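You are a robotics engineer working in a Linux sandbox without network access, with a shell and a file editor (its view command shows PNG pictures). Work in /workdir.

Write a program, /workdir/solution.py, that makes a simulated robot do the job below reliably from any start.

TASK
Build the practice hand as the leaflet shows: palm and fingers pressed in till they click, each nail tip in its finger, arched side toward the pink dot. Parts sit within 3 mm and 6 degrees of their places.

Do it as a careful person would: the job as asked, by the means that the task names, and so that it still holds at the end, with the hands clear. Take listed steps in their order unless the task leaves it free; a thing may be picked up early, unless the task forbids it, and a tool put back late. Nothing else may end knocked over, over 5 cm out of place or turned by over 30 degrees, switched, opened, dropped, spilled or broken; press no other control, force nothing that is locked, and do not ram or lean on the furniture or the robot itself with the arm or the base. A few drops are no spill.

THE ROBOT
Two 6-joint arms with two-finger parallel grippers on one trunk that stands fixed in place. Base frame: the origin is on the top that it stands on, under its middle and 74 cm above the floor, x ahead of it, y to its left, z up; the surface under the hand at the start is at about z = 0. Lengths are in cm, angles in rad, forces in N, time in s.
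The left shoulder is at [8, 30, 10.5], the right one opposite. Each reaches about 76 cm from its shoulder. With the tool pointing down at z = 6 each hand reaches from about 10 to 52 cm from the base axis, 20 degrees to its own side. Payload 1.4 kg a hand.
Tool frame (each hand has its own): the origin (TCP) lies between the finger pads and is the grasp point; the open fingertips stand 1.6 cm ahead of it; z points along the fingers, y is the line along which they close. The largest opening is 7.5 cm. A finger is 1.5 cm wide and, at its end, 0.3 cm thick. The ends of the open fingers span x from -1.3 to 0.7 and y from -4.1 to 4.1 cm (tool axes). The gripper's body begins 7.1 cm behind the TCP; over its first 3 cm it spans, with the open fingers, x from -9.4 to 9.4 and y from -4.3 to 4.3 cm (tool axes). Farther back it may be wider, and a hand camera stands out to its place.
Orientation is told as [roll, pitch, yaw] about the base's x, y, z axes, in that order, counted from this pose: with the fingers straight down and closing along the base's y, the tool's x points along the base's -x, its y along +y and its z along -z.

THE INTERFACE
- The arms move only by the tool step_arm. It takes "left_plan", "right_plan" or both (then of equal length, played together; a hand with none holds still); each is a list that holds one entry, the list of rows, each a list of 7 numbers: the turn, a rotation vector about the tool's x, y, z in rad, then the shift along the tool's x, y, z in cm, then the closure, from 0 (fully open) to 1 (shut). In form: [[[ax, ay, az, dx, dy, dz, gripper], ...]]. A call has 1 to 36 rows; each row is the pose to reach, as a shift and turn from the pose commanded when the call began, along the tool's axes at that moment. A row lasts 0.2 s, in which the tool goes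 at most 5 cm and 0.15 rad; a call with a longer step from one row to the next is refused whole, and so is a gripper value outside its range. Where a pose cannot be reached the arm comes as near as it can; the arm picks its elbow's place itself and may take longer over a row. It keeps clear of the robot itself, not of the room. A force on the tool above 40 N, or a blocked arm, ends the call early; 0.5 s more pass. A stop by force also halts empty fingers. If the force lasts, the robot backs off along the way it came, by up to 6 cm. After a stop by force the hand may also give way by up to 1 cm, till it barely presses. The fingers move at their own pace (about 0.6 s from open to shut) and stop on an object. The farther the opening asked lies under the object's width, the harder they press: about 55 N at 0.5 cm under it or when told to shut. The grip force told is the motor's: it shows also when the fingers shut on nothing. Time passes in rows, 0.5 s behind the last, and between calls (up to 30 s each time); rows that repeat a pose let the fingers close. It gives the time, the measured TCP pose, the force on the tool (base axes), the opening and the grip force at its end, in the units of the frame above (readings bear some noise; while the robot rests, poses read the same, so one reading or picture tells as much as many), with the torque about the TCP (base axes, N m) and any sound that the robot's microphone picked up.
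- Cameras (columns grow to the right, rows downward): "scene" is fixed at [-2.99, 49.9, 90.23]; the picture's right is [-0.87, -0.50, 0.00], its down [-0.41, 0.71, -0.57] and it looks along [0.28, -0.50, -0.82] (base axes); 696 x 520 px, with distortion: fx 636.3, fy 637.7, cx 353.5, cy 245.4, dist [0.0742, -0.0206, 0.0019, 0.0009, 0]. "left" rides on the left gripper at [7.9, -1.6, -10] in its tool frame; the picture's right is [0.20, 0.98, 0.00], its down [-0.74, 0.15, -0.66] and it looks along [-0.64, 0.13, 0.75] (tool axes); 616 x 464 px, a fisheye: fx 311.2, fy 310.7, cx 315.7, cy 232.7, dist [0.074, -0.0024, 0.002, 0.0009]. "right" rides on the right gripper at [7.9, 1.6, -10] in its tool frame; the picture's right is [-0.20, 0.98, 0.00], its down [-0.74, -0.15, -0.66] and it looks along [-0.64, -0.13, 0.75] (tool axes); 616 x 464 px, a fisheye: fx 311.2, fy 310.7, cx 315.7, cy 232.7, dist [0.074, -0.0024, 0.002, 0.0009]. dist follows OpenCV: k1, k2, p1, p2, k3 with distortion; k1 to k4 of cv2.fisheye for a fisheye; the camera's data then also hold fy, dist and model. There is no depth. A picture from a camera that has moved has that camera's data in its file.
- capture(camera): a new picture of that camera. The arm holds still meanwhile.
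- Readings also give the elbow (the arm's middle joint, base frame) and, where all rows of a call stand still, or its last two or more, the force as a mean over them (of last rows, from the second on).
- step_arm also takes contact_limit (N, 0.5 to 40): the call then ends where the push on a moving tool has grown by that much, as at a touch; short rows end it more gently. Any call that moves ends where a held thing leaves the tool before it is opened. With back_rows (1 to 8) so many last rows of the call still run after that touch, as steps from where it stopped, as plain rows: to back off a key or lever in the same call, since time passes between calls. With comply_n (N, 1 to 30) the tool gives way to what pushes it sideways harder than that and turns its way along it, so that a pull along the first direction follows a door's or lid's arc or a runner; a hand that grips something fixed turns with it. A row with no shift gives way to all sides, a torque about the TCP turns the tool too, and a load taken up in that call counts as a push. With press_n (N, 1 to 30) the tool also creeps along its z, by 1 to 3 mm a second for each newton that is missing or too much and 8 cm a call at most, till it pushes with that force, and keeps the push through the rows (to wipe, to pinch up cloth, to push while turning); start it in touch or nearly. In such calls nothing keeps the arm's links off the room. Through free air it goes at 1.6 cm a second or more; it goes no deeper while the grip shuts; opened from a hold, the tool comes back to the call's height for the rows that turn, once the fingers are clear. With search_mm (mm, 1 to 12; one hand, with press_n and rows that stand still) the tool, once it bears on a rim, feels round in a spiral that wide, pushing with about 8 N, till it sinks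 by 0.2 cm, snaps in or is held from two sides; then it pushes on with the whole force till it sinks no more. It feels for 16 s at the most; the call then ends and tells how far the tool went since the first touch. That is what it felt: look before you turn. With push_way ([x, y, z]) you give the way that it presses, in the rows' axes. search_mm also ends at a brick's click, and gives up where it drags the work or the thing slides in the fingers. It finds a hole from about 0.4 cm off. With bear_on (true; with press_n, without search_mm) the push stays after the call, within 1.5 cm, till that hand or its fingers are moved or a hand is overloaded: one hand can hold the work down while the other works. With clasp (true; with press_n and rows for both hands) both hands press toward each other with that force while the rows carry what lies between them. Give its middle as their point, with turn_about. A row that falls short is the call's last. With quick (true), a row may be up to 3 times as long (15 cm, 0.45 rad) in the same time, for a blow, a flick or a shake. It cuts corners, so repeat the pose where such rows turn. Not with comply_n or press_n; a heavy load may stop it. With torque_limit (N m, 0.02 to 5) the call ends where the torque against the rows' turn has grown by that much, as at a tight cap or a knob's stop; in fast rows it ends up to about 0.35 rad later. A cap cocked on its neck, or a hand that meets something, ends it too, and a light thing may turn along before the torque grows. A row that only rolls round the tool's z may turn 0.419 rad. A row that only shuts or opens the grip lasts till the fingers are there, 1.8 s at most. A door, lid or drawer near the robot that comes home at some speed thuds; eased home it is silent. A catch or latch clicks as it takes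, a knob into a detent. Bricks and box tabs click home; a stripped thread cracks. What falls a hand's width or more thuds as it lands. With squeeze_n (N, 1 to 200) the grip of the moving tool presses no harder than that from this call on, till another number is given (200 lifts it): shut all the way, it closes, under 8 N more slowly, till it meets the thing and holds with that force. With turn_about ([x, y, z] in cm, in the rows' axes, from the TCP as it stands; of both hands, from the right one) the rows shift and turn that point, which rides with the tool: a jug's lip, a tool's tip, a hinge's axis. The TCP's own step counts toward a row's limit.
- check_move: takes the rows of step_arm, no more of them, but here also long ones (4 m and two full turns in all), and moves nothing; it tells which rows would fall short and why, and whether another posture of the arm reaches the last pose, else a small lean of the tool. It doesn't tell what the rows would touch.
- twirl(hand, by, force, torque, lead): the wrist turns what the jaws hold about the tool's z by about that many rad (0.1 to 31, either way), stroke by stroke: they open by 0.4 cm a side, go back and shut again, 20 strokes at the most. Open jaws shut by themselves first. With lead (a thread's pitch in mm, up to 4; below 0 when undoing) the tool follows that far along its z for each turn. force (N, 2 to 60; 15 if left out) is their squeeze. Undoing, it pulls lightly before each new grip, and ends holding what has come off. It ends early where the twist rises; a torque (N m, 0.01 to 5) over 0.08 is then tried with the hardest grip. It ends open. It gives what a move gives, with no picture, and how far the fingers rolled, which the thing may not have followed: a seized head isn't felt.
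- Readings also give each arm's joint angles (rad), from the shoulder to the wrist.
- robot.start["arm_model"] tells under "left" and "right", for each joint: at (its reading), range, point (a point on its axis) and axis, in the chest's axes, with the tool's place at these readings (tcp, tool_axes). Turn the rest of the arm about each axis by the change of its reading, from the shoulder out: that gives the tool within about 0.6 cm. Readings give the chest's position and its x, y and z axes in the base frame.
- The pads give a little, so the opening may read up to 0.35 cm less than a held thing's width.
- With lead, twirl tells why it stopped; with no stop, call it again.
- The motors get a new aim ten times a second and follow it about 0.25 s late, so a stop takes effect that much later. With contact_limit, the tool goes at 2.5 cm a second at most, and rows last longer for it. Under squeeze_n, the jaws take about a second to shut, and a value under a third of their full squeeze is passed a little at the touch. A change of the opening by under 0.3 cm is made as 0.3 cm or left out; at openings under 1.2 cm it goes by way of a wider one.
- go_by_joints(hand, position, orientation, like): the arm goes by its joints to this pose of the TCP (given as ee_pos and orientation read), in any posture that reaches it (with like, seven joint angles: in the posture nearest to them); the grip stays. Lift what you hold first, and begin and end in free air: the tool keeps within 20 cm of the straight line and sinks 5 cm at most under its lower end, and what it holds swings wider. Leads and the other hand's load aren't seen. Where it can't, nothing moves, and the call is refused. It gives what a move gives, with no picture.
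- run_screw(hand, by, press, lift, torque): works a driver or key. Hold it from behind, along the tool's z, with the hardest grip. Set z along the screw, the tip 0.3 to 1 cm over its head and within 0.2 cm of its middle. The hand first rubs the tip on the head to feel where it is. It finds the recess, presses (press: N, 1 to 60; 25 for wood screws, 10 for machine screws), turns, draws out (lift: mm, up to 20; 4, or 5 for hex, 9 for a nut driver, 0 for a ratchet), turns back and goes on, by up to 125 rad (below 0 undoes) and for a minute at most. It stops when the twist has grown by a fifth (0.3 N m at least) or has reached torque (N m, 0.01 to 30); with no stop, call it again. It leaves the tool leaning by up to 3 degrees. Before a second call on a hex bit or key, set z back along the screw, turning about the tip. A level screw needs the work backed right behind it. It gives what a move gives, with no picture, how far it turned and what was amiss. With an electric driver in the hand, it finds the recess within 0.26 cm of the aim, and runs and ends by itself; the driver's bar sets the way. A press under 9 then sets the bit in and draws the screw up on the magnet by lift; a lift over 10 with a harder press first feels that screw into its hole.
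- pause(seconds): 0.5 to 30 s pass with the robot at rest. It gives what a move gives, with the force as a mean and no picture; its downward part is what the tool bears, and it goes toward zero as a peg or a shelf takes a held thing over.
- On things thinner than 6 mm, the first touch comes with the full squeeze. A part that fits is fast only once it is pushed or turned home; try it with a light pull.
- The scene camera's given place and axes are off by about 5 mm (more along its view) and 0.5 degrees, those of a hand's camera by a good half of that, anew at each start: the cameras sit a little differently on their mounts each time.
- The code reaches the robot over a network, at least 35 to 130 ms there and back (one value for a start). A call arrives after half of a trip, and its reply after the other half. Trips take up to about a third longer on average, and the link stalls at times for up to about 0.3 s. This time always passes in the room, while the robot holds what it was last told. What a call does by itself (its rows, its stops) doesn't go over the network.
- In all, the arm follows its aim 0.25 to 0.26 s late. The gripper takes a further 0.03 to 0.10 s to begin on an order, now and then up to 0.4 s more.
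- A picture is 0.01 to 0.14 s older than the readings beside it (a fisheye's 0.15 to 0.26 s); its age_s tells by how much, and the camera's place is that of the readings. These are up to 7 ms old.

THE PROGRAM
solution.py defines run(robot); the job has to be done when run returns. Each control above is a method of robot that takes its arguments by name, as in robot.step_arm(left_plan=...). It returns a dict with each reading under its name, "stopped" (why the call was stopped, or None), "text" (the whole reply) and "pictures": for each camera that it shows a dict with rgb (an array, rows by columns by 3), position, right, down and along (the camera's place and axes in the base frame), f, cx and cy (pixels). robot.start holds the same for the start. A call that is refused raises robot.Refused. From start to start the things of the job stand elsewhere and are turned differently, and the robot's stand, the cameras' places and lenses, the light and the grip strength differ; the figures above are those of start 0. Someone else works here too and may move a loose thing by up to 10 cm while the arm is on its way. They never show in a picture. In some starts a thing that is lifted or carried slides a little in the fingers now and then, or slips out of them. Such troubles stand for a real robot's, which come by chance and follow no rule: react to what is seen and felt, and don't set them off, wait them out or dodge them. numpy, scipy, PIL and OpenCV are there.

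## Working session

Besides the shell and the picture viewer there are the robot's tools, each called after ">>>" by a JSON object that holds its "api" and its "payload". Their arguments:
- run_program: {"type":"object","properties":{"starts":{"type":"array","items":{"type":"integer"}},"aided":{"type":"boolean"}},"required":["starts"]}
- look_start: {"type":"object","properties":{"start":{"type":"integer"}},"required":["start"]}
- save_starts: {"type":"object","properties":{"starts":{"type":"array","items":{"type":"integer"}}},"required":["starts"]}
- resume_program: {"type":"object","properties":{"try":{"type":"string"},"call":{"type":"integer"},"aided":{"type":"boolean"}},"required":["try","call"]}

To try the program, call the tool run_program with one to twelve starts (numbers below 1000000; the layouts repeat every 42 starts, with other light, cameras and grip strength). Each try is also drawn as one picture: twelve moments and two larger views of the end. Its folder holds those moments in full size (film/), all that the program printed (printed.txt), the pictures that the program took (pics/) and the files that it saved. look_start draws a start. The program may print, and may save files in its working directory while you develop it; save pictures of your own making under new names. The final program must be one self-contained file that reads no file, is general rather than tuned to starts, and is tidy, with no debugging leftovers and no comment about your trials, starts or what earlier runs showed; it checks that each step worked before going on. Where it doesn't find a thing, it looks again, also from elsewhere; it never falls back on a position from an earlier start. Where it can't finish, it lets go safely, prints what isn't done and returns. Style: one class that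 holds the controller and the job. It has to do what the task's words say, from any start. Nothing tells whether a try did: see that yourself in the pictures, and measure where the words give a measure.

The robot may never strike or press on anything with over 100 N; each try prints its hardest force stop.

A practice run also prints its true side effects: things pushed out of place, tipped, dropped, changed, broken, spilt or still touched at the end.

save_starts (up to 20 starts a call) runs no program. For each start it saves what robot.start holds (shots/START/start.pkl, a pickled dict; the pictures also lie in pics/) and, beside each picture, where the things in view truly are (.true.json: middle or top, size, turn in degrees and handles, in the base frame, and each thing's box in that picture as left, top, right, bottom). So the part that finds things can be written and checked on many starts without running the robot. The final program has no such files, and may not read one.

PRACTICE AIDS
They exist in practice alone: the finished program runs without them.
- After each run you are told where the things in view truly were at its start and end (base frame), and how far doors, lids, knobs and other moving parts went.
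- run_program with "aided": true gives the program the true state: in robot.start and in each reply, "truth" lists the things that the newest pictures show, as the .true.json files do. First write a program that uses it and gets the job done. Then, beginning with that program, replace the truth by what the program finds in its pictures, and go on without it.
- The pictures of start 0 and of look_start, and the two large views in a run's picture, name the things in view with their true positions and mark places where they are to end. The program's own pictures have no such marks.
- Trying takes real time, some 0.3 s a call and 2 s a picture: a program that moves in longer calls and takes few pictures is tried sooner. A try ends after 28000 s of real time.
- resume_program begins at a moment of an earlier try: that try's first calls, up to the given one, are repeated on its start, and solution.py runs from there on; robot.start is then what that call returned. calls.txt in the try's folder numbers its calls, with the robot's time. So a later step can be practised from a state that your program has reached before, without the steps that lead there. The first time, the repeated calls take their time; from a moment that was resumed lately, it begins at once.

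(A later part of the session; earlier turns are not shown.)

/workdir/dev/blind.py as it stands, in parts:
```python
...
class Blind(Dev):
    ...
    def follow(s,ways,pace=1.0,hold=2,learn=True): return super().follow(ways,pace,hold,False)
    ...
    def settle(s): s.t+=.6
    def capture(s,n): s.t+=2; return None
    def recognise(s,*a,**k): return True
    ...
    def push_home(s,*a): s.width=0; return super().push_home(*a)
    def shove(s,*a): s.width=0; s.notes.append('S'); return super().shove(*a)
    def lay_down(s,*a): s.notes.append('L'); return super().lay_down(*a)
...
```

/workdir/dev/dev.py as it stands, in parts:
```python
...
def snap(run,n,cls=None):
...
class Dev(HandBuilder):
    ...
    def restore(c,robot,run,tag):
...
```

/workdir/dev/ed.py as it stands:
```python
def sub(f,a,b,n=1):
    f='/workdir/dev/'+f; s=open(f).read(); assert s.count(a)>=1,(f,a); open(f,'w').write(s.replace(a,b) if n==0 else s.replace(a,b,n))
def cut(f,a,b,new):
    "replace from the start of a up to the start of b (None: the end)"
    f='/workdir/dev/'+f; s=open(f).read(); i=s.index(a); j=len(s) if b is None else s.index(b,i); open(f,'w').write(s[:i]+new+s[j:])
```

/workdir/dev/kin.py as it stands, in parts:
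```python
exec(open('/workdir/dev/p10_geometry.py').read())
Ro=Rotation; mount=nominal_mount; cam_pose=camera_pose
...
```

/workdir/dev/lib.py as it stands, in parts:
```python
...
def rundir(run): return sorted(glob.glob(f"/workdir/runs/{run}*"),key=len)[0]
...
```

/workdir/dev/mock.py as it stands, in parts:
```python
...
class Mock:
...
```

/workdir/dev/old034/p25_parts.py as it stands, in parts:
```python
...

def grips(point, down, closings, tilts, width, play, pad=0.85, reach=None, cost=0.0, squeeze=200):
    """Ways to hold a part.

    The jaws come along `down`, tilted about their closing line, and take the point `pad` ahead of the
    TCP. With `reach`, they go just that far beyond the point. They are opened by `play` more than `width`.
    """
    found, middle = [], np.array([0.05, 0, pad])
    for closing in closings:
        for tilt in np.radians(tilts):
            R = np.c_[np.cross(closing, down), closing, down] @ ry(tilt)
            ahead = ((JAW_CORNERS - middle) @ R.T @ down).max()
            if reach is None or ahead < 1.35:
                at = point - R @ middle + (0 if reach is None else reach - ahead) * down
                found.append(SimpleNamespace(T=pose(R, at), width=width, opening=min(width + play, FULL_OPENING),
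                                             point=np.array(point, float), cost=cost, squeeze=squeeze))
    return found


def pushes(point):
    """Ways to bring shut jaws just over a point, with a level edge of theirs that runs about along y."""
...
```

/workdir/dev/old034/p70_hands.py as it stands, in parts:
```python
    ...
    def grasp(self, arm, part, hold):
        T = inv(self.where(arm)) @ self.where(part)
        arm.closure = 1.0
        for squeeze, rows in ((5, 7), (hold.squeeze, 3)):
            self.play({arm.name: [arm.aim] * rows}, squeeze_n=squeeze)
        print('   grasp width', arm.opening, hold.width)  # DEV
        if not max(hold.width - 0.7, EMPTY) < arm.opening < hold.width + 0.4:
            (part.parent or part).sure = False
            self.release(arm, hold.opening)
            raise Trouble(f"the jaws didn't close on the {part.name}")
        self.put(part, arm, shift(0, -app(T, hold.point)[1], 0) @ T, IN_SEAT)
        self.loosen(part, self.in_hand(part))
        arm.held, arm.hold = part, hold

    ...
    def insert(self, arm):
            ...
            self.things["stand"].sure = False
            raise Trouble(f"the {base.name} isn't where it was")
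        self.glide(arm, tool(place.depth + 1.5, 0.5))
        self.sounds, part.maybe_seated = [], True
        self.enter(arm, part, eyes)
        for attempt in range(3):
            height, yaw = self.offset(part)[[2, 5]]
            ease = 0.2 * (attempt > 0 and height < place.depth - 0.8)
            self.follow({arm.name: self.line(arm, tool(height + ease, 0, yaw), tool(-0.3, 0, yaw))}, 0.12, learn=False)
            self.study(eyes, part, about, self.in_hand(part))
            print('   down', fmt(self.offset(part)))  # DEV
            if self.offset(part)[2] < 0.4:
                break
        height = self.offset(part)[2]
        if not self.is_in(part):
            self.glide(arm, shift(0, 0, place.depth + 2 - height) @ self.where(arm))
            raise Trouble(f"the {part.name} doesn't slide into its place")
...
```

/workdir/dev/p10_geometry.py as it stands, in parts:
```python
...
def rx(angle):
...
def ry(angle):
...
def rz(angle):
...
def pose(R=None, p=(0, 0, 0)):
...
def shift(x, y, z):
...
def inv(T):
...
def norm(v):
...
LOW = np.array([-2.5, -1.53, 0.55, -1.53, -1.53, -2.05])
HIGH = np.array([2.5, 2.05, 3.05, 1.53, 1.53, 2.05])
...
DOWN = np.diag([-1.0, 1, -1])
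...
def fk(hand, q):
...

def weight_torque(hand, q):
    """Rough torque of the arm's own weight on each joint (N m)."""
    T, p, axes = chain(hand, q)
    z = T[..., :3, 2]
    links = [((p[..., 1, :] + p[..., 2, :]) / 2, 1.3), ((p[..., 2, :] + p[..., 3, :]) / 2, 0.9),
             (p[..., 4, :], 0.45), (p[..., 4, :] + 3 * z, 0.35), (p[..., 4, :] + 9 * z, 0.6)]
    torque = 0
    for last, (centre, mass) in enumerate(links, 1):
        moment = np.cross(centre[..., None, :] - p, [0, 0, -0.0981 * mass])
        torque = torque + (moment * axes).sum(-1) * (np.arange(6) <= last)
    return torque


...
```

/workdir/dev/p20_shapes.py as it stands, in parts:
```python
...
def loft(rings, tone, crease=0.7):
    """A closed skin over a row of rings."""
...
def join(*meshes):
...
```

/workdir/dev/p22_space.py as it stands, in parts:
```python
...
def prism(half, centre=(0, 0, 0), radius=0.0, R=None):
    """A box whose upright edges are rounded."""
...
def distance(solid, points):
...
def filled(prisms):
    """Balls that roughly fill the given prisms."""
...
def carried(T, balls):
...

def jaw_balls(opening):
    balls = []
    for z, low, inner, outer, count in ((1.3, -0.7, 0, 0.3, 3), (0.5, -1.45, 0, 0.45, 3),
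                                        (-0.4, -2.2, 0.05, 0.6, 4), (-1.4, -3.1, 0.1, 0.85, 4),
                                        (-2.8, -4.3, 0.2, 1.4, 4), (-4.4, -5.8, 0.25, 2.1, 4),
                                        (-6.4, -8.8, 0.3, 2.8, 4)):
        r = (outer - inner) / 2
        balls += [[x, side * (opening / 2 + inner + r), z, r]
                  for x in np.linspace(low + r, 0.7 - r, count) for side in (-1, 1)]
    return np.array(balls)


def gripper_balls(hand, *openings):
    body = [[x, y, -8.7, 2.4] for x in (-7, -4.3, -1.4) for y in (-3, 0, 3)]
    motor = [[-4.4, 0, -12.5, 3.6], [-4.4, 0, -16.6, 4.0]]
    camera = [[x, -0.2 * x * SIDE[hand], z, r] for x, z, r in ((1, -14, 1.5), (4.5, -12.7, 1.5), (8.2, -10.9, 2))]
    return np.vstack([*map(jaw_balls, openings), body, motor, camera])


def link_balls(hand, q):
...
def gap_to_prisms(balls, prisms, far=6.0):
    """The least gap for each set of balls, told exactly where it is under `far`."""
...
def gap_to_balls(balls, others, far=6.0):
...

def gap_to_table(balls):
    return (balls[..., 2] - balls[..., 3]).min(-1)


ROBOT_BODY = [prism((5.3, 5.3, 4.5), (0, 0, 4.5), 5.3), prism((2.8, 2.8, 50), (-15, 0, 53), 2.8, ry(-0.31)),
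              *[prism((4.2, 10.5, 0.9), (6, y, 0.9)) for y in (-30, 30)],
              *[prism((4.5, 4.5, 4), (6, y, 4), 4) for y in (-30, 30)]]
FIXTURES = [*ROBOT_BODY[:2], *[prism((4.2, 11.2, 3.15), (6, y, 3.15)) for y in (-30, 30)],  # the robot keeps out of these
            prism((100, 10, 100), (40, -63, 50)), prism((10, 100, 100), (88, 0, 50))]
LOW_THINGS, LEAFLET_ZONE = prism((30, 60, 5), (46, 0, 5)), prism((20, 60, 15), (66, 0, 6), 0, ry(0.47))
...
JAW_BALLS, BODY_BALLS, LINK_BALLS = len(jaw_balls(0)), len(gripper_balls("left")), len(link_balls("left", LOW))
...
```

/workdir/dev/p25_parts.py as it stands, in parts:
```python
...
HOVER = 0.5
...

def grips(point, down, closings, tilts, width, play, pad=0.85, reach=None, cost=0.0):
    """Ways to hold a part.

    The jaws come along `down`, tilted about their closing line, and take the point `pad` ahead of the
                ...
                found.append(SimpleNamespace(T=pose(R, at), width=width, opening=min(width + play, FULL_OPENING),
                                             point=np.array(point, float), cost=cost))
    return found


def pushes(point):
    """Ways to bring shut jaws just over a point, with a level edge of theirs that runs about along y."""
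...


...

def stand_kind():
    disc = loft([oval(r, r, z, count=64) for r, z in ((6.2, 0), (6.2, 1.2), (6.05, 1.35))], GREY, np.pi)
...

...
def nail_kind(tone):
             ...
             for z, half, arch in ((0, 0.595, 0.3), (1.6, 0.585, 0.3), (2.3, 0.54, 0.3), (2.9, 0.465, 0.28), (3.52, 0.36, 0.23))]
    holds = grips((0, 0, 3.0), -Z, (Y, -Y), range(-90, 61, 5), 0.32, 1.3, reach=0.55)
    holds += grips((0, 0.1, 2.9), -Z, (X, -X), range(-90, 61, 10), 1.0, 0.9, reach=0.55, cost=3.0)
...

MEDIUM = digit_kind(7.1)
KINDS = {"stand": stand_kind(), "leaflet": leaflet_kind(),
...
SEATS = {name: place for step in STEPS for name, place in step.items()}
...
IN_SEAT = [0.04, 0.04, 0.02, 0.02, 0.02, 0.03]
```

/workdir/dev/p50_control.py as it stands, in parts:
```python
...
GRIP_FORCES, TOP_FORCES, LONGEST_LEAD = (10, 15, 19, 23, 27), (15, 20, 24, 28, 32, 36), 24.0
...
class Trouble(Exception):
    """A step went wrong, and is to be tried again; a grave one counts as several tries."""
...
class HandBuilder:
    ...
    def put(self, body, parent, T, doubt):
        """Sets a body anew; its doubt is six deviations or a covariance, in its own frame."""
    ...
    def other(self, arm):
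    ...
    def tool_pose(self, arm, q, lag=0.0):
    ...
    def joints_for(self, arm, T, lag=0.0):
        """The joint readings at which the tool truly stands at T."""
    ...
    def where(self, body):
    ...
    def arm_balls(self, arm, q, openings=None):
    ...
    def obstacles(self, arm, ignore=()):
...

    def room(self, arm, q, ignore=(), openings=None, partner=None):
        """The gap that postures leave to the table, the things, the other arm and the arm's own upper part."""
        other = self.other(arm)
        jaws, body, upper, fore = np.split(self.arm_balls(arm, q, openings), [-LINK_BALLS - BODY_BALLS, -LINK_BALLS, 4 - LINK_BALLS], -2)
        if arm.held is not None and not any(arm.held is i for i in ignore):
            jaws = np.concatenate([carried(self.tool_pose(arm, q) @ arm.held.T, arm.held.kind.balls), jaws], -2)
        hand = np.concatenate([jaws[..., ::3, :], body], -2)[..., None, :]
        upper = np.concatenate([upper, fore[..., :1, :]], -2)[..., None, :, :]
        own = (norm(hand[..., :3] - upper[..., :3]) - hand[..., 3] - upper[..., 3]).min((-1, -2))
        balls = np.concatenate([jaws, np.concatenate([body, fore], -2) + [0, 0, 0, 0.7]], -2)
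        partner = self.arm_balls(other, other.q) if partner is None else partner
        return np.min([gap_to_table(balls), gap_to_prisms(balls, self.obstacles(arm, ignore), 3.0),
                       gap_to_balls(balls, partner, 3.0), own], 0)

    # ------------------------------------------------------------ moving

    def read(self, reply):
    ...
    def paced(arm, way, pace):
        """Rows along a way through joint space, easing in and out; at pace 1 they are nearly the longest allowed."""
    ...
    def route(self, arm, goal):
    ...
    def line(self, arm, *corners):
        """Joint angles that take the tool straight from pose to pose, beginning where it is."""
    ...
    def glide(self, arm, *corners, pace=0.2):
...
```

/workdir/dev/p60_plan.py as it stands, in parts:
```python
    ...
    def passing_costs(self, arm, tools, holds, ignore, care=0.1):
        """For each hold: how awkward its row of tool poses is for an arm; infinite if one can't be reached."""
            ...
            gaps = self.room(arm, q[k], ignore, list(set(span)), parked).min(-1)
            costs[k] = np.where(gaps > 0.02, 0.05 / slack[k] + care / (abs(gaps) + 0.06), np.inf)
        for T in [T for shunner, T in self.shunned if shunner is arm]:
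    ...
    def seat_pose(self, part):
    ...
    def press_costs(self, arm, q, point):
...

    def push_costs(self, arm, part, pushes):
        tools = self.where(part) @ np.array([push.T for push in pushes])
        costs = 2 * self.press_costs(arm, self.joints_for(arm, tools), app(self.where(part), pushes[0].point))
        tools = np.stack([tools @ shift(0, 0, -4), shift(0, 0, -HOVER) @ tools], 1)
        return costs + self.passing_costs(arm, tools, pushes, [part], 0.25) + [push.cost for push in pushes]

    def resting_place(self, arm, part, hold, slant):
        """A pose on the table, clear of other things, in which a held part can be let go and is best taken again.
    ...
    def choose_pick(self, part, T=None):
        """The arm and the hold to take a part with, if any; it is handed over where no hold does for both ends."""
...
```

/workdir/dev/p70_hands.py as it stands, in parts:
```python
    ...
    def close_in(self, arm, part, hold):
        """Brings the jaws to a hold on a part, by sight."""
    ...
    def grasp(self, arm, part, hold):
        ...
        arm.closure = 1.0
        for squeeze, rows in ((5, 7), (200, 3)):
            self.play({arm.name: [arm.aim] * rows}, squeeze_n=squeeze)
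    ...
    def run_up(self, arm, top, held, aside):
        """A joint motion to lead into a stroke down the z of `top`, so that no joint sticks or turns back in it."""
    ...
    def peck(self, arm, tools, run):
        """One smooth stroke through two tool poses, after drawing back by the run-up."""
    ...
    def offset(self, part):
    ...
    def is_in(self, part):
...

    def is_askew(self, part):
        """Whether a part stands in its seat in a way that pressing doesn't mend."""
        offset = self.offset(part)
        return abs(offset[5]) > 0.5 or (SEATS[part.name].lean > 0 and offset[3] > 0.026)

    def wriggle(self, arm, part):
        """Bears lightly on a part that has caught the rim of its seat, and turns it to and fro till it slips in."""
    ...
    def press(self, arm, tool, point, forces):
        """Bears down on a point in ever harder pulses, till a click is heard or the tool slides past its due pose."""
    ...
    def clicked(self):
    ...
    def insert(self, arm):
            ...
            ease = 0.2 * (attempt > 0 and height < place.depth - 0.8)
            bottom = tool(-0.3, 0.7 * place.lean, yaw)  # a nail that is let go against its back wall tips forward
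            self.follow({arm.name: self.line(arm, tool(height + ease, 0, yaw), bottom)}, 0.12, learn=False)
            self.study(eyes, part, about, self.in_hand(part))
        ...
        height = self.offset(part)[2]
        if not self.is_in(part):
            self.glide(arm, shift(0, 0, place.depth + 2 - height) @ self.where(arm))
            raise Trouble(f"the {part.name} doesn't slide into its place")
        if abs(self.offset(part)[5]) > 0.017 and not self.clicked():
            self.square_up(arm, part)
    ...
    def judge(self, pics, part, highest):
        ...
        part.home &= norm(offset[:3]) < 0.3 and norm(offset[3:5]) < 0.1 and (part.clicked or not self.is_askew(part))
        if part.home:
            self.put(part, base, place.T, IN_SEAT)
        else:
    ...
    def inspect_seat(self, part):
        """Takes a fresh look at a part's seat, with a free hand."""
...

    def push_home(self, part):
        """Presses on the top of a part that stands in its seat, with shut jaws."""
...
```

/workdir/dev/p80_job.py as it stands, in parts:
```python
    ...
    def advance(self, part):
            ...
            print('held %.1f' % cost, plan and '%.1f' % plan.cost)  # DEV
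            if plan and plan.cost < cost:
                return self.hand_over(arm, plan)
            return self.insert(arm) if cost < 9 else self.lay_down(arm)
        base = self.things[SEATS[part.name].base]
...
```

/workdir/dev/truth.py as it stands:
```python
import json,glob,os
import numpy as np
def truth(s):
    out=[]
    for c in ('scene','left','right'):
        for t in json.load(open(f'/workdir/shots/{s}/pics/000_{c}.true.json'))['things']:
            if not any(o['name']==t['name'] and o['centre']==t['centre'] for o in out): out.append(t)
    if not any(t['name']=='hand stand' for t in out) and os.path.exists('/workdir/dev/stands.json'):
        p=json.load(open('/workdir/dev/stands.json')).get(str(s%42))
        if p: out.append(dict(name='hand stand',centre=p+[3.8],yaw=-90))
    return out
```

```bash
cd /workdir/dev; cat > e1.py <<'E'
from dev import *
from mock import Mock
def cats(s,arm,q):
    out=[]
    for nominal in (0,1):
        B=lambda a,q: np.concatenate([carried(fk(a.name,q),gripper_balls(a.name,a.opening)),link_balls(a.name,q)],-2) if nominal else s.arm_balls(a,q)
        b=B(arm,q); o=s.other(arm); ob=B(o,o.q); mov=np.vstack([b[:-LINK_BALLS],b[4-LINK_BALLS:]])
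        row=[]
        for f in FIXTURES[:4]:
            g=distance(f,mov[:,:3])-mov[:,3]; row.append('%.1f[%d]'%(g.min(),g.argmin()-JAW_BALLS))
        g=cdist(b[:,:3],ob[:,:3])-b[:,3:]-ob[:,3]; i,j=np.unravel_index(g.argmin(),g.shape); row.append('other %.1f[%d,%d]'%(g.min(),i-JAW_BALLS,j-JAW_BALLS))
        h=b[:-LINK_BALLS]; u=b[-LINK_BALLS:][:5]; g=cdist(h[:,:3],u[:,:3])-h[:,3:]-u[:,3]; i,j=np.unravel_index(g.argmin(),g.shape); row.append('own %.1f[%d,%d]'%(g.min(),i-JAW_BALLS,j))
        out.append(' '.join(row))
    return ' | '.join(out)
for run,row in (('038_start110',13),('038_start106',10)):
    s=Dev.restore(Mock(0),run,'yellow nail'); part=s.things['teal nail']; c=s.choose_pick(part); arm=c.arm; print(run,arm.name,c.hold.T[:3,2],arm.q)
    goal=s.joints_for(arm,s.where(part)@c.hold.T@shift(0,0,-4)); way=s.route(arm,goal); tr=s.paced(arm,np.vstack([arm.q,way]),1.0); print(len(way),len(tr))
    for k in range(row-3,min(row+3,len(tr))): print(k,cats(s,arm,tr[k]))
print(open(rundir('037_start89')+'/log.txt').read().split('\n')[32])
s,pics,args=snap('037_start89',31); part=s.things['cuff']; arm=s.arms['left']; T=s.where(arm); print(T[:3,3])
for d in (1.5,2,3,4): print(d,cats(s,arm,s.joints_for(arm,T@shift(0,0,d))))
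E
python e1.py
```

```text
038_start110 right [-0.819  0.    -0.574] [ 0.626  0.237  1.21   1.028  0.698 -0.634]
2 14
10 21.0[8] 23.4[17] 7.8[13] 33.8[-51] other 18.5[-7,13] own 4.1[13,0] | 21.4[8] 23.5[17] 7.5[13] 34.0[-51] other 20.0[2,13] own 3.6[13,0]
11 19.3[8] 22.1[8] 4.8[13] 33.3[-51] other 19.9[-7,13] own 1.8[13,0] | 19.7[8] 22.5[8] 4.4[13] 33.5[-51] other 21.3[2,13] own 1.2[13,0]
12 18.0[8] 20.9[5] 2.0[13] 33.2[-51] other 21.6[-7,13] own 0.3[13,0] | 18.4[8] 20.9[-47] 1.5[13] 33.3[-51] other 22.9[2,13] own -0.3[13,0]
13 17.6[5] 20.4[2] 1.2[13] 33.3[-51] other 22.3[-7,13] own 0.1[13,0] | 18.0[-51] 20.4[-51] 0.7[13] 33.3[-51] other 23.5[2,13] own -0.5[13,0]
038_start106 right [-0.574  0.    -0.819] [ 0.633  0.058  1.346  1.185  0.612 -0.658]
1 10
7 21.3[8] 23.4[17] 9.4[13] 35.4[-45] other 16.2[2,13] own 3.7[13,0] | 21.5[-47] 23.4[17] 8.9[13] 35.3[-51] other 16.7[2,13] own 2.9[13,0]
8 20.3[8] 23.0[5] 6.4[13] 35.5[-7] other 17.7[2,13] own 1.0[13,0] | 20.4[8] 23.2[8] 5.9[13] 35.9[-7] other 18.1[2,13] own 0.1[13,0]
9 20.0[8] 22.7[5] 5.3[13] 35.5[-7] other 18.2[2,13] own 0.1[13,0] | 20.1[8] 23.0[8] 4.9[13] 35.9[-7] other 18.6[2,13] own -0.8[13,0]
pick cuff left 2.3 tool z [ 0.     0.259 -0.966] y [1. 0. 0.]
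[ 4.134 11.163  5.651]
1.5 1.0[-10] 3.8[-10] 21.6[-8] 2.7[-17] other 26.0[28,16] own 5.3[-1,0] | -0.6[-10] 2.3[-10] 20.3[-8] 4.1[-9] other 24.9[28,17] own 7.0[-1,0]
2 0.8[-2] 3.7[-2] 21.5[24] 2.5[-9] other 26.0[28,16] own 5.3[-1,0] | -0.7[-10] 2.1[-10] 20.3[-8] 3.9[-9] other 24.9[28,17] own 7.0[-1,0]
3 0.5[-2] 3.4[-2] 21.1[24] 2.1[-9] other 26.0[28,16] own 5.4[-1,0] | -0.8[-10] 1.8[-10] 20.2[-8] 3.6[-1] other 24.9[28,16] own 7.1[-1,0]
4 0.4[-2] 3.1[-2] 20.7[24] 1.9[-1] other 25.9[28,15] own 5.5[-1,0] | -1.2[-2] 1.6[-10] 20.2[-8] 3.2[-1] other 24.9[28,16] own 7.3[-1,0]
```

```bash
cd /workdir/dev; rm -rf old039; mkdir old039; cp p[0-9]*.py old039/; cat > e.py <<'E'
from ed import *
# --- geometry
sub('p10_geometry.py','''def weight_torque(hand, q):''','''def leeway(q):
    """About how far the tool may be turned before a joint meets its end; a wrist bent far aside has little."""
    ends = np.minimum(q - LOW, HIGH - q)
    ends[..., [3, 5]] *= np.cos(q[..., 4:5])
    return ends.min(-1)


def weight_torque(hand, q):''')
# --- space
cut('p22_space.py','def jaw_balls(opening):','def gripper_balls','''def jaw_balls(opening):
    balls = []
    for z, low, inner, outer, count in ((1.3, -0.7, 0, 0.3, 3), (0.9, -1.08, 0, 0.38, 2), (0.5, -1.45, 0, 0.45, 3),
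                                        (0.05, -1.83, 0.02, 0.52, 2), (-0.4, -2.2, 0.05, 0.6, 4),
                                        (-0.9, -2.65, 0.08, 0.72, 2), (-1.4, -3.1, 0.1, 0.85, 4), (-2.1, -3.7, 0.15, 1.1, 2),
                                        (-2.8, -4.3, 0.2, 1.4, 4), (-4.4, -5.8, 0.25, 2.1, 4), (-6.4, -8.8, 0.3, 2.8, 4)):
        r = (outer - inner) / 2
        balls += [[x, side * (opening / 2 + inner + r), z, r]
                  for x in np.linspace(low + r, 0.7 - r, count) for side in (-1, 1)]
    return np.array(balls)


''')
sub('p22_space.py','''def gap_to_table(balls):''','''def gap_to_own_arm(balls, links):
    """The gap between a hand's balls and the upper part of its arm."""
    balls, upper = balls[..., None, :], links[..., None, :5, :]
    return (norm(balls[..., :3] - upper[..., :3]) - balls[..., 3] - upper[..., 3]).min((-1, -2))


def gap_to_table(balls):''')
sub('p22_space.py','''FIXTURES = [*ROBOT_BODY[:2], *[prism((4.2, 11.2, 3.15), (6, y, 3.15)) for y in (-30, 30)],  # the robot keeps out of these
            prism((100, 10, 100), (40, -63, 50)), prism((10, 100, 100), (88, 0, 50))]''','''KEEP_OUT = [*ROBOT_BODY[:2], *[prism((4.2, 11.2, 3.15), (6, y, 3.15)) for y in (-30, 30)]]
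FIXTURES = [*KEEP_OUT, prism((100, 10, 100), (40, -63, 50)), prism((10, 100, 100), (88, 0, 50))]''')
cut('p50_control.py','    def room(self, arm, q','    # ------------------------------------------------------------ moving','''    def room(self, arm, q, ignore=(), openings=None, partner=None):
        """The gap that postures leave to the table, the things and the robot itself, both truly and as it reads."""
        other = self.other(arm)
        jaws, body, links = np.split(self.arm_balls(arm, q, openings), [-LINK_BALLS - BODY_BALLS, -LINK_BALLS], -2)
        if arm.held is not None and not any(arm.held is i for i in ignore):
            jaws = np.concatenate([carried(self.tool_pose(arm, q) @ arm.held.T, arm.held.kind.balls), jaws], -2)
        balls = np.concatenate([jaws, np.concatenate([body, links[..., 4:, :]], -2) + [0, 0, 0, 0.7]], -2)
        partner = self.arm_balls(other, other.q) if partner is None else partner
        read = carried(fk(arm.name, q), np.vstack([jaw_balls(max(openings or [arm.opening]))[::5], gripper_balls(arm.name)]))
        return np.min([gap_to_table(balls), gap_to_prisms(balls, self.obstacles(arm, ignore), 3.0), gap_to_balls(balls, partner, 3.0),
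                       gap_to_own_arm(np.concatenate([jaws[..., ::5, :], body], -2), links),
                       gap_to_own_arm(read, link_balls(arm.name, q)), gap_to_prisms(read, KEEP_OUT, 3.0)], 0)

''')
# --- parts
sub('p25_parts.py','''def grips(point, down, closings, tilts, width, play, pad=0.85, reach=None, cost=0.0):''','''def grips(point, down, closings, tilts, width, play, pad=0.85, reach=None, cost=0.0, squeeze=200):''')
sub('p25_parts.py','''point=np.array(point, float), cost=cost))
    return found


def pushes''','''point=np.array(point, float), cost=cost, squeeze=squeeze))
    return found


def pushes''')
cut('p25_parts.py','def pushes(point):','def stand_kind','''def pushes(face, edges, yaws):
    """Ways to bring shut jaws just over the origin of `face`, with a level edge of theirs that runs about along its y."""
    found = []
    for yaw in np.radians(yaws):
        for R, contact in edges:
            R = rz(yaw) @ DOWN @ R
            found.append(SimpleNamespace(T=face @ pose(R, HOVER * Z - R @ contact), width=0.0, opening=0.0,
                                         face=face, cost=3 * np.cos(yaw) ** 2))
    return found


def tip_edges(most):
    return [(rx(tilt), (0.05, 0.27 * np.sign(tilt), 1.46)) for tilt in np.radians(range(-most, most + 1, 10))]


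def kind(mesh, prisms, tone=GREY, holds=(), rests=(np.eye(4),), turns=(np.eye(4),), top=(0, 0, 0)):
    """A shape with the ways to hold it, the ways it can lie on the table and the turns that leave it alike."""
    on_top = holds and pushes(shift(*top), tip_edges(50) + [(ry(0.848), (-1.2, 0, 0.77))], range(0, 360, 15))
    return SimpleNamespace(mesh=mesh, prisms=prisms, balls=filled(prisms), tone=tone, holds=holds, rests=rests,
                           turns=turns, pushes=on_top, tamps=(), slot=None, rolls=False)


''')
cut('p25_parts.py','    holds = grips((0, 0, 3.0), -Z','MEDIUM =','''    holds = grips((0, 0, 3.0), -Z, (Y, -Y), range(-90, 61, 5), 0.32, 1.3, reach=0.55, squeeze=15)
    holds += grips((0, 0.1, 2.9), -Z, (X, -X), range(-90, 61, 10), 1.0, 0.9, reach=0.55, cost=3.0, squeeze=8)
    holds += grips((0, 0, 0.5), Z, (Y, -Y), range(-60, 46, 15), 0.32, 1.3, reach=0.55, cost=1.0, squeeze=15)
    for side in (Y, -Y):
        holds += grips((0, 0, 0.8), side, (X, -X), (0,), 1.2, 1.5, reach=0.08, cost=1.0, squeeze=8)
    nail = kind(loft(rings, tone, 1.0), [prism((0.6, 0.16, 1.75), (0, 0, 1.75))], tone, holds,
                [pose(rx(side * np.pi / 2), (0, 0, 0.16)) for side in (1, -1)], top=(0, 0, 3.52))
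    nail.prisms = [prism((0.6, 0.35, 1.75), (0, 0, 1.75))]  # too thick to pass between the balls of shut jaws
    nail.tamps = pushes(pose(np.c_[-Z, X, -Y], (0, -0.16, 1.75)), tip_edges(60), np.r_[45:136:15, 225:316:15])
    return nail


''')
# --- plan
sub('p60_plan.py','''costs[k] = np.where(gaps > 0.02, 0.05 / slack[k] + care / (abs(gaps) + 0.06), np.inf)''',
 '''costs[k] = np.where(gaps > 0.02, 0.04 / np.maximum(leeway(q[k]).min(-1), 0.016) + care / (abs(gaps) + 0.06), np.inf)''')
cut('p60_plan.py','    def push_costs','    def resting_place','''    def push_costs(self, arm, part, pushes):
        tools, face = self.where(part) @ np.array([push.T for push in pushes]), self.where(part) @ pushes[0].face
        costs = 2 * self.press_costs(arm, self.joints_for(arm, tools), face[:3, 3]) if SEATS[part.name].clicks else 0
        tools = np.stack([tools @ shift(0, 0, -4), shift(*face[:3, 2]) @ tools, shift(*-HOVER * face[:3, 2]) @ tools], 1)
        return costs + self.passing_costs(arm, tools, pushes, [part], 0.25) + [push.cost for push in pushes]

''')
# --- hands
sub('p70_hands.py','for squeeze, rows in ((5, 7), (200, 3)):','for squeeze, rows in ((5, 7), (hold.squeeze, 3)):')
cut('p70_hands.py','    def is_askew','    def wriggle','''    def is_askew(self, part):
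        """Whether a part stands in its seat in a way that pressing doesn't mend."""
        return abs(self.offset(part)[5]) > 0.5

''')
sub('p70_hands.py','''            bottom = tool(-0.3, 0.7 * place.lean, yaw)  # a nail that is let go against its back wall tips forward
            self.follow({arm.name: self.line(arm, tool(height + ease, 0, yaw), bottom)}, 0.12, learn=False)''',
'''            self.follow({arm.name: self.line(arm, tool(height + ease, 0, yaw), tool(-0.3, 0, yaw))}, 0.12, learn=False)''')
sub('p70_hands.py','''        if not self.is_in(part):
            self.glide(arm, shift(0, 0, place.depth + 2 - height)''','''        if not self.is_in(part) or (part.kind.tamps and height > 0.4):
            self.glide(arm, shift(0, 0, place.depth + 2 - height)''')
sub('p70_hands.py','''if abs(self.offset(part)[5]) > 0.017 and not self.clicked():''','''if abs(self.offset(part)[5]) > 0.017 and not self.clicked() and not part.kind.tamps:''')
sub('p70_hands.py','''        if part.home:
            self.put(part, base, place.T, IN_SEAT)''','''        part.home &= not part.kind.tamps or (part.pushed > 0 and offset[3] < 0.026)
        if part.home:
            self.put(part, base, place.T, IN_SEAT)''')
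cut('p70_hands.py','    def push_home',None,'''    def tamp(self, arm, part, push):
        """Eases a nail back against its bed, which stands it upright and square."""
        face, held, trim = self.seat_pose(part) @ push.face, shift(0, 0, -HOVER) @ inv(push.face) @ push.T, np.zeros(3)
        run = self.run_up(arm, face @ shift(0, 0, HOVER), held, np.zeros(3))
        for gap in (0.3, -0.15, -0.15):
            self.peck(arm, face @ pose(None, np.outer((gap + HOVER, gap), Z) + trim) @ held, run)
            self.settle()
            miss = (inv(face) @ self.where(arm) @ inv(held))[:3, 3] - gap * Z
            print('   tamp', gap, miss * 10)  # DEV
            if gap < 0 and miss[2] < 0.15:
                break
            trim -= 0.7 * miss
        self.glide(arm, face @ shift(0, 0, HOVER) @ held, pace=0.04)

    def push_home(self, part):
        """Presses with shut jaws on the top of a part that stands in its seat, or on the front of a nail that is down."""
        place, height = SEATS[part.name], self.offset(part)[2]
        pushes = part.kind.tamps if part.kind.tamps and height < 0.15 else part.kind.pushes
        costs = {hand: self.push_costs(arm, part, pushes) for hand, arm in self.arms.items()}
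        arm = self.arms[min(costs, key=lambda hand: costs[hand].min())]
        if not np.isfinite(costs[arm.name].min()):
            part.pushed, part.sure = part.pushed + 1, False
            raise Trouble(f"no way to press on the {part.name}")
        push = pushes[costs[arm.name].argmin()]
        print('   push', arm.name, '%.1f' % costs[arm.name].min(), push.T[:3, 2], push.T[:3, 0])  # DEV
        self.close_in(arm, part, push)
        part.pushed, part.sure, face = part.pushed + 1, False, self.where(part) @ push.face
        if pushes is part.kind.tamps:
            self.tamp(arm, part, push)
        else:
            tool = shift(0, 0, -HOVER - height) @ self.where(part) @ push.T
            self.follow({arm.name: self.line(arm, tool)}, 0.1, learn=False)
            self.press(arm, tool, face[:3, 3], TOP_FORCES if place.clicks else (4,))
        clear = shift(*(1.5 - HOVER * (pushes is part.kind.tamps)) * face[:3, 2]) @ self.where(arm)
        self.glide(arm, clear, clear @ shift(0, 0, -3))
        self.inspect_seat(part)

''')
sub('p80_job.py','''            if plan and plan.cost < cost:
''','''            if plan and plan.cost < cost:
                self.shunned.append((arm, self.seat_pose(part) @ hold.T))
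''')
E
python e.py; tail -c 300 p70_hands.py; head -3 p80_job.py; grep -n "\.point" p[0-9]*.py | cut -c1-150
sed -i 's/    def shove(s,\*a)/    def tamp(s,arm,part,push): s.notes.append("t%s%.1f"%(arm.name[0],s.push_costs(arm,part,[push])[0])); return super().tamp(arm,part,push)\n    def shove(s,*a)/' blind.py; (python blind.py 27 5 > /tmp/b0.txt 2>&1 &  python blind.py 23 13 > /tmp/b1.txt 2>&1; wait); cat /tmp/b0.txt /tmp/b1.txt
```

```text
tool)}, 0.1, learn=False)
            self.press(arm, tool, face[:3, 3], TOP_FORCES if place.clicks else (4,))
        clear = shift(*(1.5 - HOVER * (pushes is part.kind.tamps)) * face[:3, 2]) @ self.where(arm)
        self.glide(arm, clear, clear @ shift(0, 0, -3))
        self.inspect_seat(part)

    # ------------------------------------------------------------ the job

    def advance(self, part):
p25_parts.py:80:    holds += [SimpleNamespace(**dict(vars(hold), T=over @ hold.T, point=app(over, hold.point))) for hold in holds]
p30_vision.py:77:    if len(points.point):
p30_vision.py:78:        points = subset(points, depth(unit(points.point), item.mesh, item.T) > norm(points.point) - 0.1)
p30_vision.py:79:        points = subset(points, ~behind_balls(points.point, pic["balls"]))
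p30_vision.py:85:    return subset(points, nearest.reshape(2, -1).min(0) > norm(points.point) - 0.3)
p30_vision.py:131:    points = item.points
p30_vision.py:147:    points = subset(points, slice(None, None, 1 + len(points.point) // 100))
p30_vision.py:170:        if len(points.point) < 12:
p30_vision.py:183:            item.points = seen_outline(item, 4.0 if reach > 2 else 2.5)
p30_vision.py:184:            if len(item.points.point):
p30_vision.py:185:                find_edges(item.pic, item.points, reach)
p30_vision.py:189:                if len(item.points.point):
p30_vision.py:191:                    rates = np.c_[rates, item.points.rim]
p30_vision.py:200:        item.count = len(item.points.point)
p70_hands.py:46:        self.put(part, arm, shift(0, -app(T, hold.point)[1], 0) @ T, IN_SEAT)
27 cu:l0.9,noeye wr:l0.9 pa:H,l0.3 in:l0.4 mi:r1.6 ri:r1.6 th:H,l0.5 sh:H,r1.0 re:l1.6,tl0.6,<no view of the red nai>,<no view of the red nai>,<no view of the red nai>,FAIL pu:r1.2,tl0.7,<no view of the purple >,<no view of the purple >,<no view of the purple >,FAIL ye:r1.1,tl0.7,<no view of the yellow >,<no view of the yellow >,<no view of the yellow >,FAIL te:r1.1,tl0.7,<no view of the teal na>,<no view of the teal na>,<no view of the teal na>,FAIL bl:r1.0,tl0.7,<no view of the blue na>,<no view of the blue na>,<no view of the blue na>,FAIL 1364/28
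5 cu:r0.9,noeye wr:r0.5 pa:S,H,r1.4 in:r0.4 mi:r1.4 ri:H,H,r1.7 th:H,l0.5 sh:H,H,r1.7 re:l1.3,tr0.6,<no view of the red nai>,<no view of the red nai>,<no view of the red nai>,FAIL pu:rE1.2,tr0.6,<no view of the purple >,<no view of the purple >,<no view of the purple >,FAIL ye:l1.1,tr0.6,<no view of the yellow >,<no view of the yellow >,<no view of the yellow >,FAIL te:rE2.0,tr0.6,<no view of the teal na>,<no view of the teal na>,<no view of the teal na>,FAIL bl:rE2.6,tr0.6,<no view of the blue na>,<no view of the blue na>,<no view of the blue na>,FAIL 1553/40
23 cu:l0.9,noeye wr:l0.5,noeye pa:H,r1.5,noeye in:l0.4 mi:r2.3,LIMIT-0.04 ri:r2.1 th:H,l0.5 sh:S,H,r1.8 re:lE0.7,tl0.6,<no view of the red nai>,<no view of the red nai>,<no view of the red nai>,FAIL pu:H,H,r2.1,tl0.6,<no view of the purple >,<no view of the purple >,<no view of the purple >,FAIL ye:lE1.1,tl0.6,<no view of the yellow >,<no view of the yellow >,<no view of the yellow >,FAIL te:r1.4,tl0.6,<no view of the teal na>,<no view of the teal na>,<no view of the teal na>,FAIL bl:lE2.7,tl0.6,<no view of the blue na>,<no view of the blue na>,<no view of the blue na>,FAIL 1489/55
13 cu:l0.9,noeye wr:l0.5,noeye pa:H,r3.1,noeye in:l0.4 mi:r4.0,LIMIT-0.04 ri:r3.7,LIMIT-0.04,push2.8 th:H,H,l0.6 sh:H,H,r3.3 re:lE0.7,tl0.6,<no view of the red nai>,<no view of the red nai>,<no view of the red nai>,FAIL pu:lE1.2,tl0.6,<no view of the purple >,<no view of the purple >,<no view of the purple >,FAIL ye:lE1.0,tl0.6,<no view of the yellow >,<no view of the yellow >,<no view of the yellow >,FAIL te:lE2.0,tl0.6,<no view of the teal na>,<no view of the teal na>,<no view of the teal na>,FAIL bl:lE2.6,tl0.6,<no view of the blue na>,<no view of the blue na>,<no view of the blue na>,FAIL 1479/29
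```

```bash
cd /workdir/dev; cat > e.py <<'E'
from ed import *
sub('p70_hands.py','''self.glide(arm, face @ shift(0, 0, HOVER) @ held, pace=0.04)''','''self.glide(arm, face @ shift(0, 0, 0.3) @ held, pace=0.03)''')
sub('p70_hands.py','''clear = shift(*(1.5 - HOVER * (pushes is part.kind.tamps)) * face[:3, 2]) @ self.where(arm)''','''clear = shift(*1.5 * face[:3, 2]) @ self.where(arm)''')
sub('p60_plan.py','''shift(*face[:3, 2]) @ tools, shift(*-HOVER''','''shift(*1.3 * face[:3, 2]) @ tools, shift(*-HOVER''')
sub('blind.py','s.t+=2; return None','s.t+=2; return {}')
E
python e.py; cat > bl.sh <<'E'
sort -n /tmp/b0.txt /tmp/b1.txt | sed -E 's/,t[lr]0\.[0-9]//g; s/,noeye//g' | sed -E 's/ [a-z]{2}:[lr][01]\.[0-9]( |$)/ /g;s/ [a-z]{2}:[lr][01]\.[0-9]( |$)/ /g; s/ (pa|th|sh):H,[lr][01]\.[0-9]( |$)/ /g; s/ (pa|th|sh):H,[lr][01]\.[0-9]( |$)/ /g;s/ [a-z]{2}:[lr][01]\.[0-9]( |$)/ /g' | cut -c1-300
E
(python blind.py $(seq 0 2 41) > /tmp/b0.txt 2>&1 &  python blind.py $(seq 1 2 41) > /tmp/b1.txt 2>&1; wait); bash bl.sh
```

```text
Still running in the background as job /tmp/bash_jobs.1000/06af86305341 (pid 11694).
```

```bash
cd /workdir/dev; bash bl.sh | sed -E 's/ [0-9]+\/[0-9]+$//' | cut -c1-200
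```

```text
0 pa:H,r2.0 re:l2.0
1 th:H,r2.3 sh:H,H,r1.3 pu:l2.2
2 pa:S,H,r0.6 sh:S,H,l3.0 pu:H,H,r1.1
3 sh:S,H,r1.0
4 sh:H,H,r1.3 pu:H,H,r1.2
5 pa:S,H,r1.4 ri:H,H,r1.7 sh:H,H,r1.7 pu:rE1.2 te:rE2.0 bl:rE2.6
6 pa:S,H,r0.9 th:S,H,H,l0.5 sh:S,H,r1.3 pu:l2.2
7 cu:? mi:r2.4,LIMIT-0.01 ri:r2.2 re:lE0.7 pu:r1.9,LIMIT-0.04,LIMIT-0.01 ye:lE1.1
8 ri:r2.4 th:H,H,r0.9 sh:H,H,r1.0
9 sh:H,l3.0
10 mi:r2.1 ri:r2.2 sh:H,H,r1.1 pu:rE1.3 ye:rE1.1 te:r2.2 bl:rE2.7
11 mi:H,H,r1.1 ri:H,H,r1.0 sh:H,H,r1.0 pu:H,H,r1.2 bl:H,H,r2.0
12 mi:r1.4,LIMIT-0.03 pu:l2.2
13 pa:H,r3.1 mi:r4.0,LIMIT-0.04 ri:r3.7,LIMIT-0.04,push2.8 th:H,H,l0.6 sh:H,H,r3.3 re:lE0.7 pu:lE1.2 ye:lE1.0 te:lE2.0 bl:lE2.6
14 pa:S,H,r0.4 mi:r1.1,LIMIT-0.02 th:H,H,l0.6 pu:H,H,r1.4
15 pa:H,r2.3 mi:r2.4 ri:r2.2 re:lE0.7 ye:lE1.1
16 mi:r2.4,LIMIT-0.03 ri:r2.2 sh:H,l3.3 re:lE0.7 ye:lE1.1
17 sh:H,H,r1.0
18 mi:H,H,r1.2 ri:H,H,r1.2 pu:H,H,r1.2
19
20 pa:S,H,l0.3 sh:H,l3.0 pu:H,H,r1.0
21 pa:S,H,H,r0.4 th:? sh:H,H,r1.0 pu:H,H,r1.2
22 sh:H,H,r1.2 te:lE2.2 bl:rE2.9
23 mi:r2.3,LIMIT-0.04 ri:r2.1 sh:S,H,r1.8 re:lE0.7 pu:H,H,r2.1 ye:lE1.1 bl:lE2.7
24 mi:r2.1 th:H,H,r0.9 sh:H,H,r1.0 pu:H,H,r1.2 bl:H,H,r1.3
25 pa:S,H,r0.9 sh:H,l3.1
26 th:L,H,l0.5 sh:H,l3.1 pu:l2.2 te:lE2.8 bl:lE2.8
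27
28 pa:S,H,r0.7 mi:H,H,r1.2 ri:H,H,r1.2 th:H,H,r0.9 sh:H,H,r1.0
29 sh:H,l3.1 pu:l2.2 bl:lE2.8
30
31 th:H,H,l0.4
32 wr:? pu:H,H,r1.1
33 mi:r1.4,LIMIT-0.06 ri:r2.8 th:? pu:l2.2
34 pa:S,H,r1.5 mi:r2.3,LIMIT-0.05 ri:r2.1,LIMIT-0.04 th:H,H,l0.5 sh:H,l3.3 re:lE0.7 ye:lE1.1
35 sh:H,H,r1.2 pu:H,H,r1.2
36 th:S,H,l0.5 sh:H,H,l3.0 bl:H,H,r1.0
37 sh:S,H,r1.3
38 pa:S,H,r0.6 sh:H,H,r1.2 te:l2.2 bl:l2.5
39 th:L,H,l0.4
40 sh:H,H,r1.0 bl:rE2.8
41 pa:S,H,r0.7 pu:H,H,r1.2 bl:rE3.1
```

```bash
cd /workdir; cp dev/provoke.py solution.py
```

```text
(no output)
```

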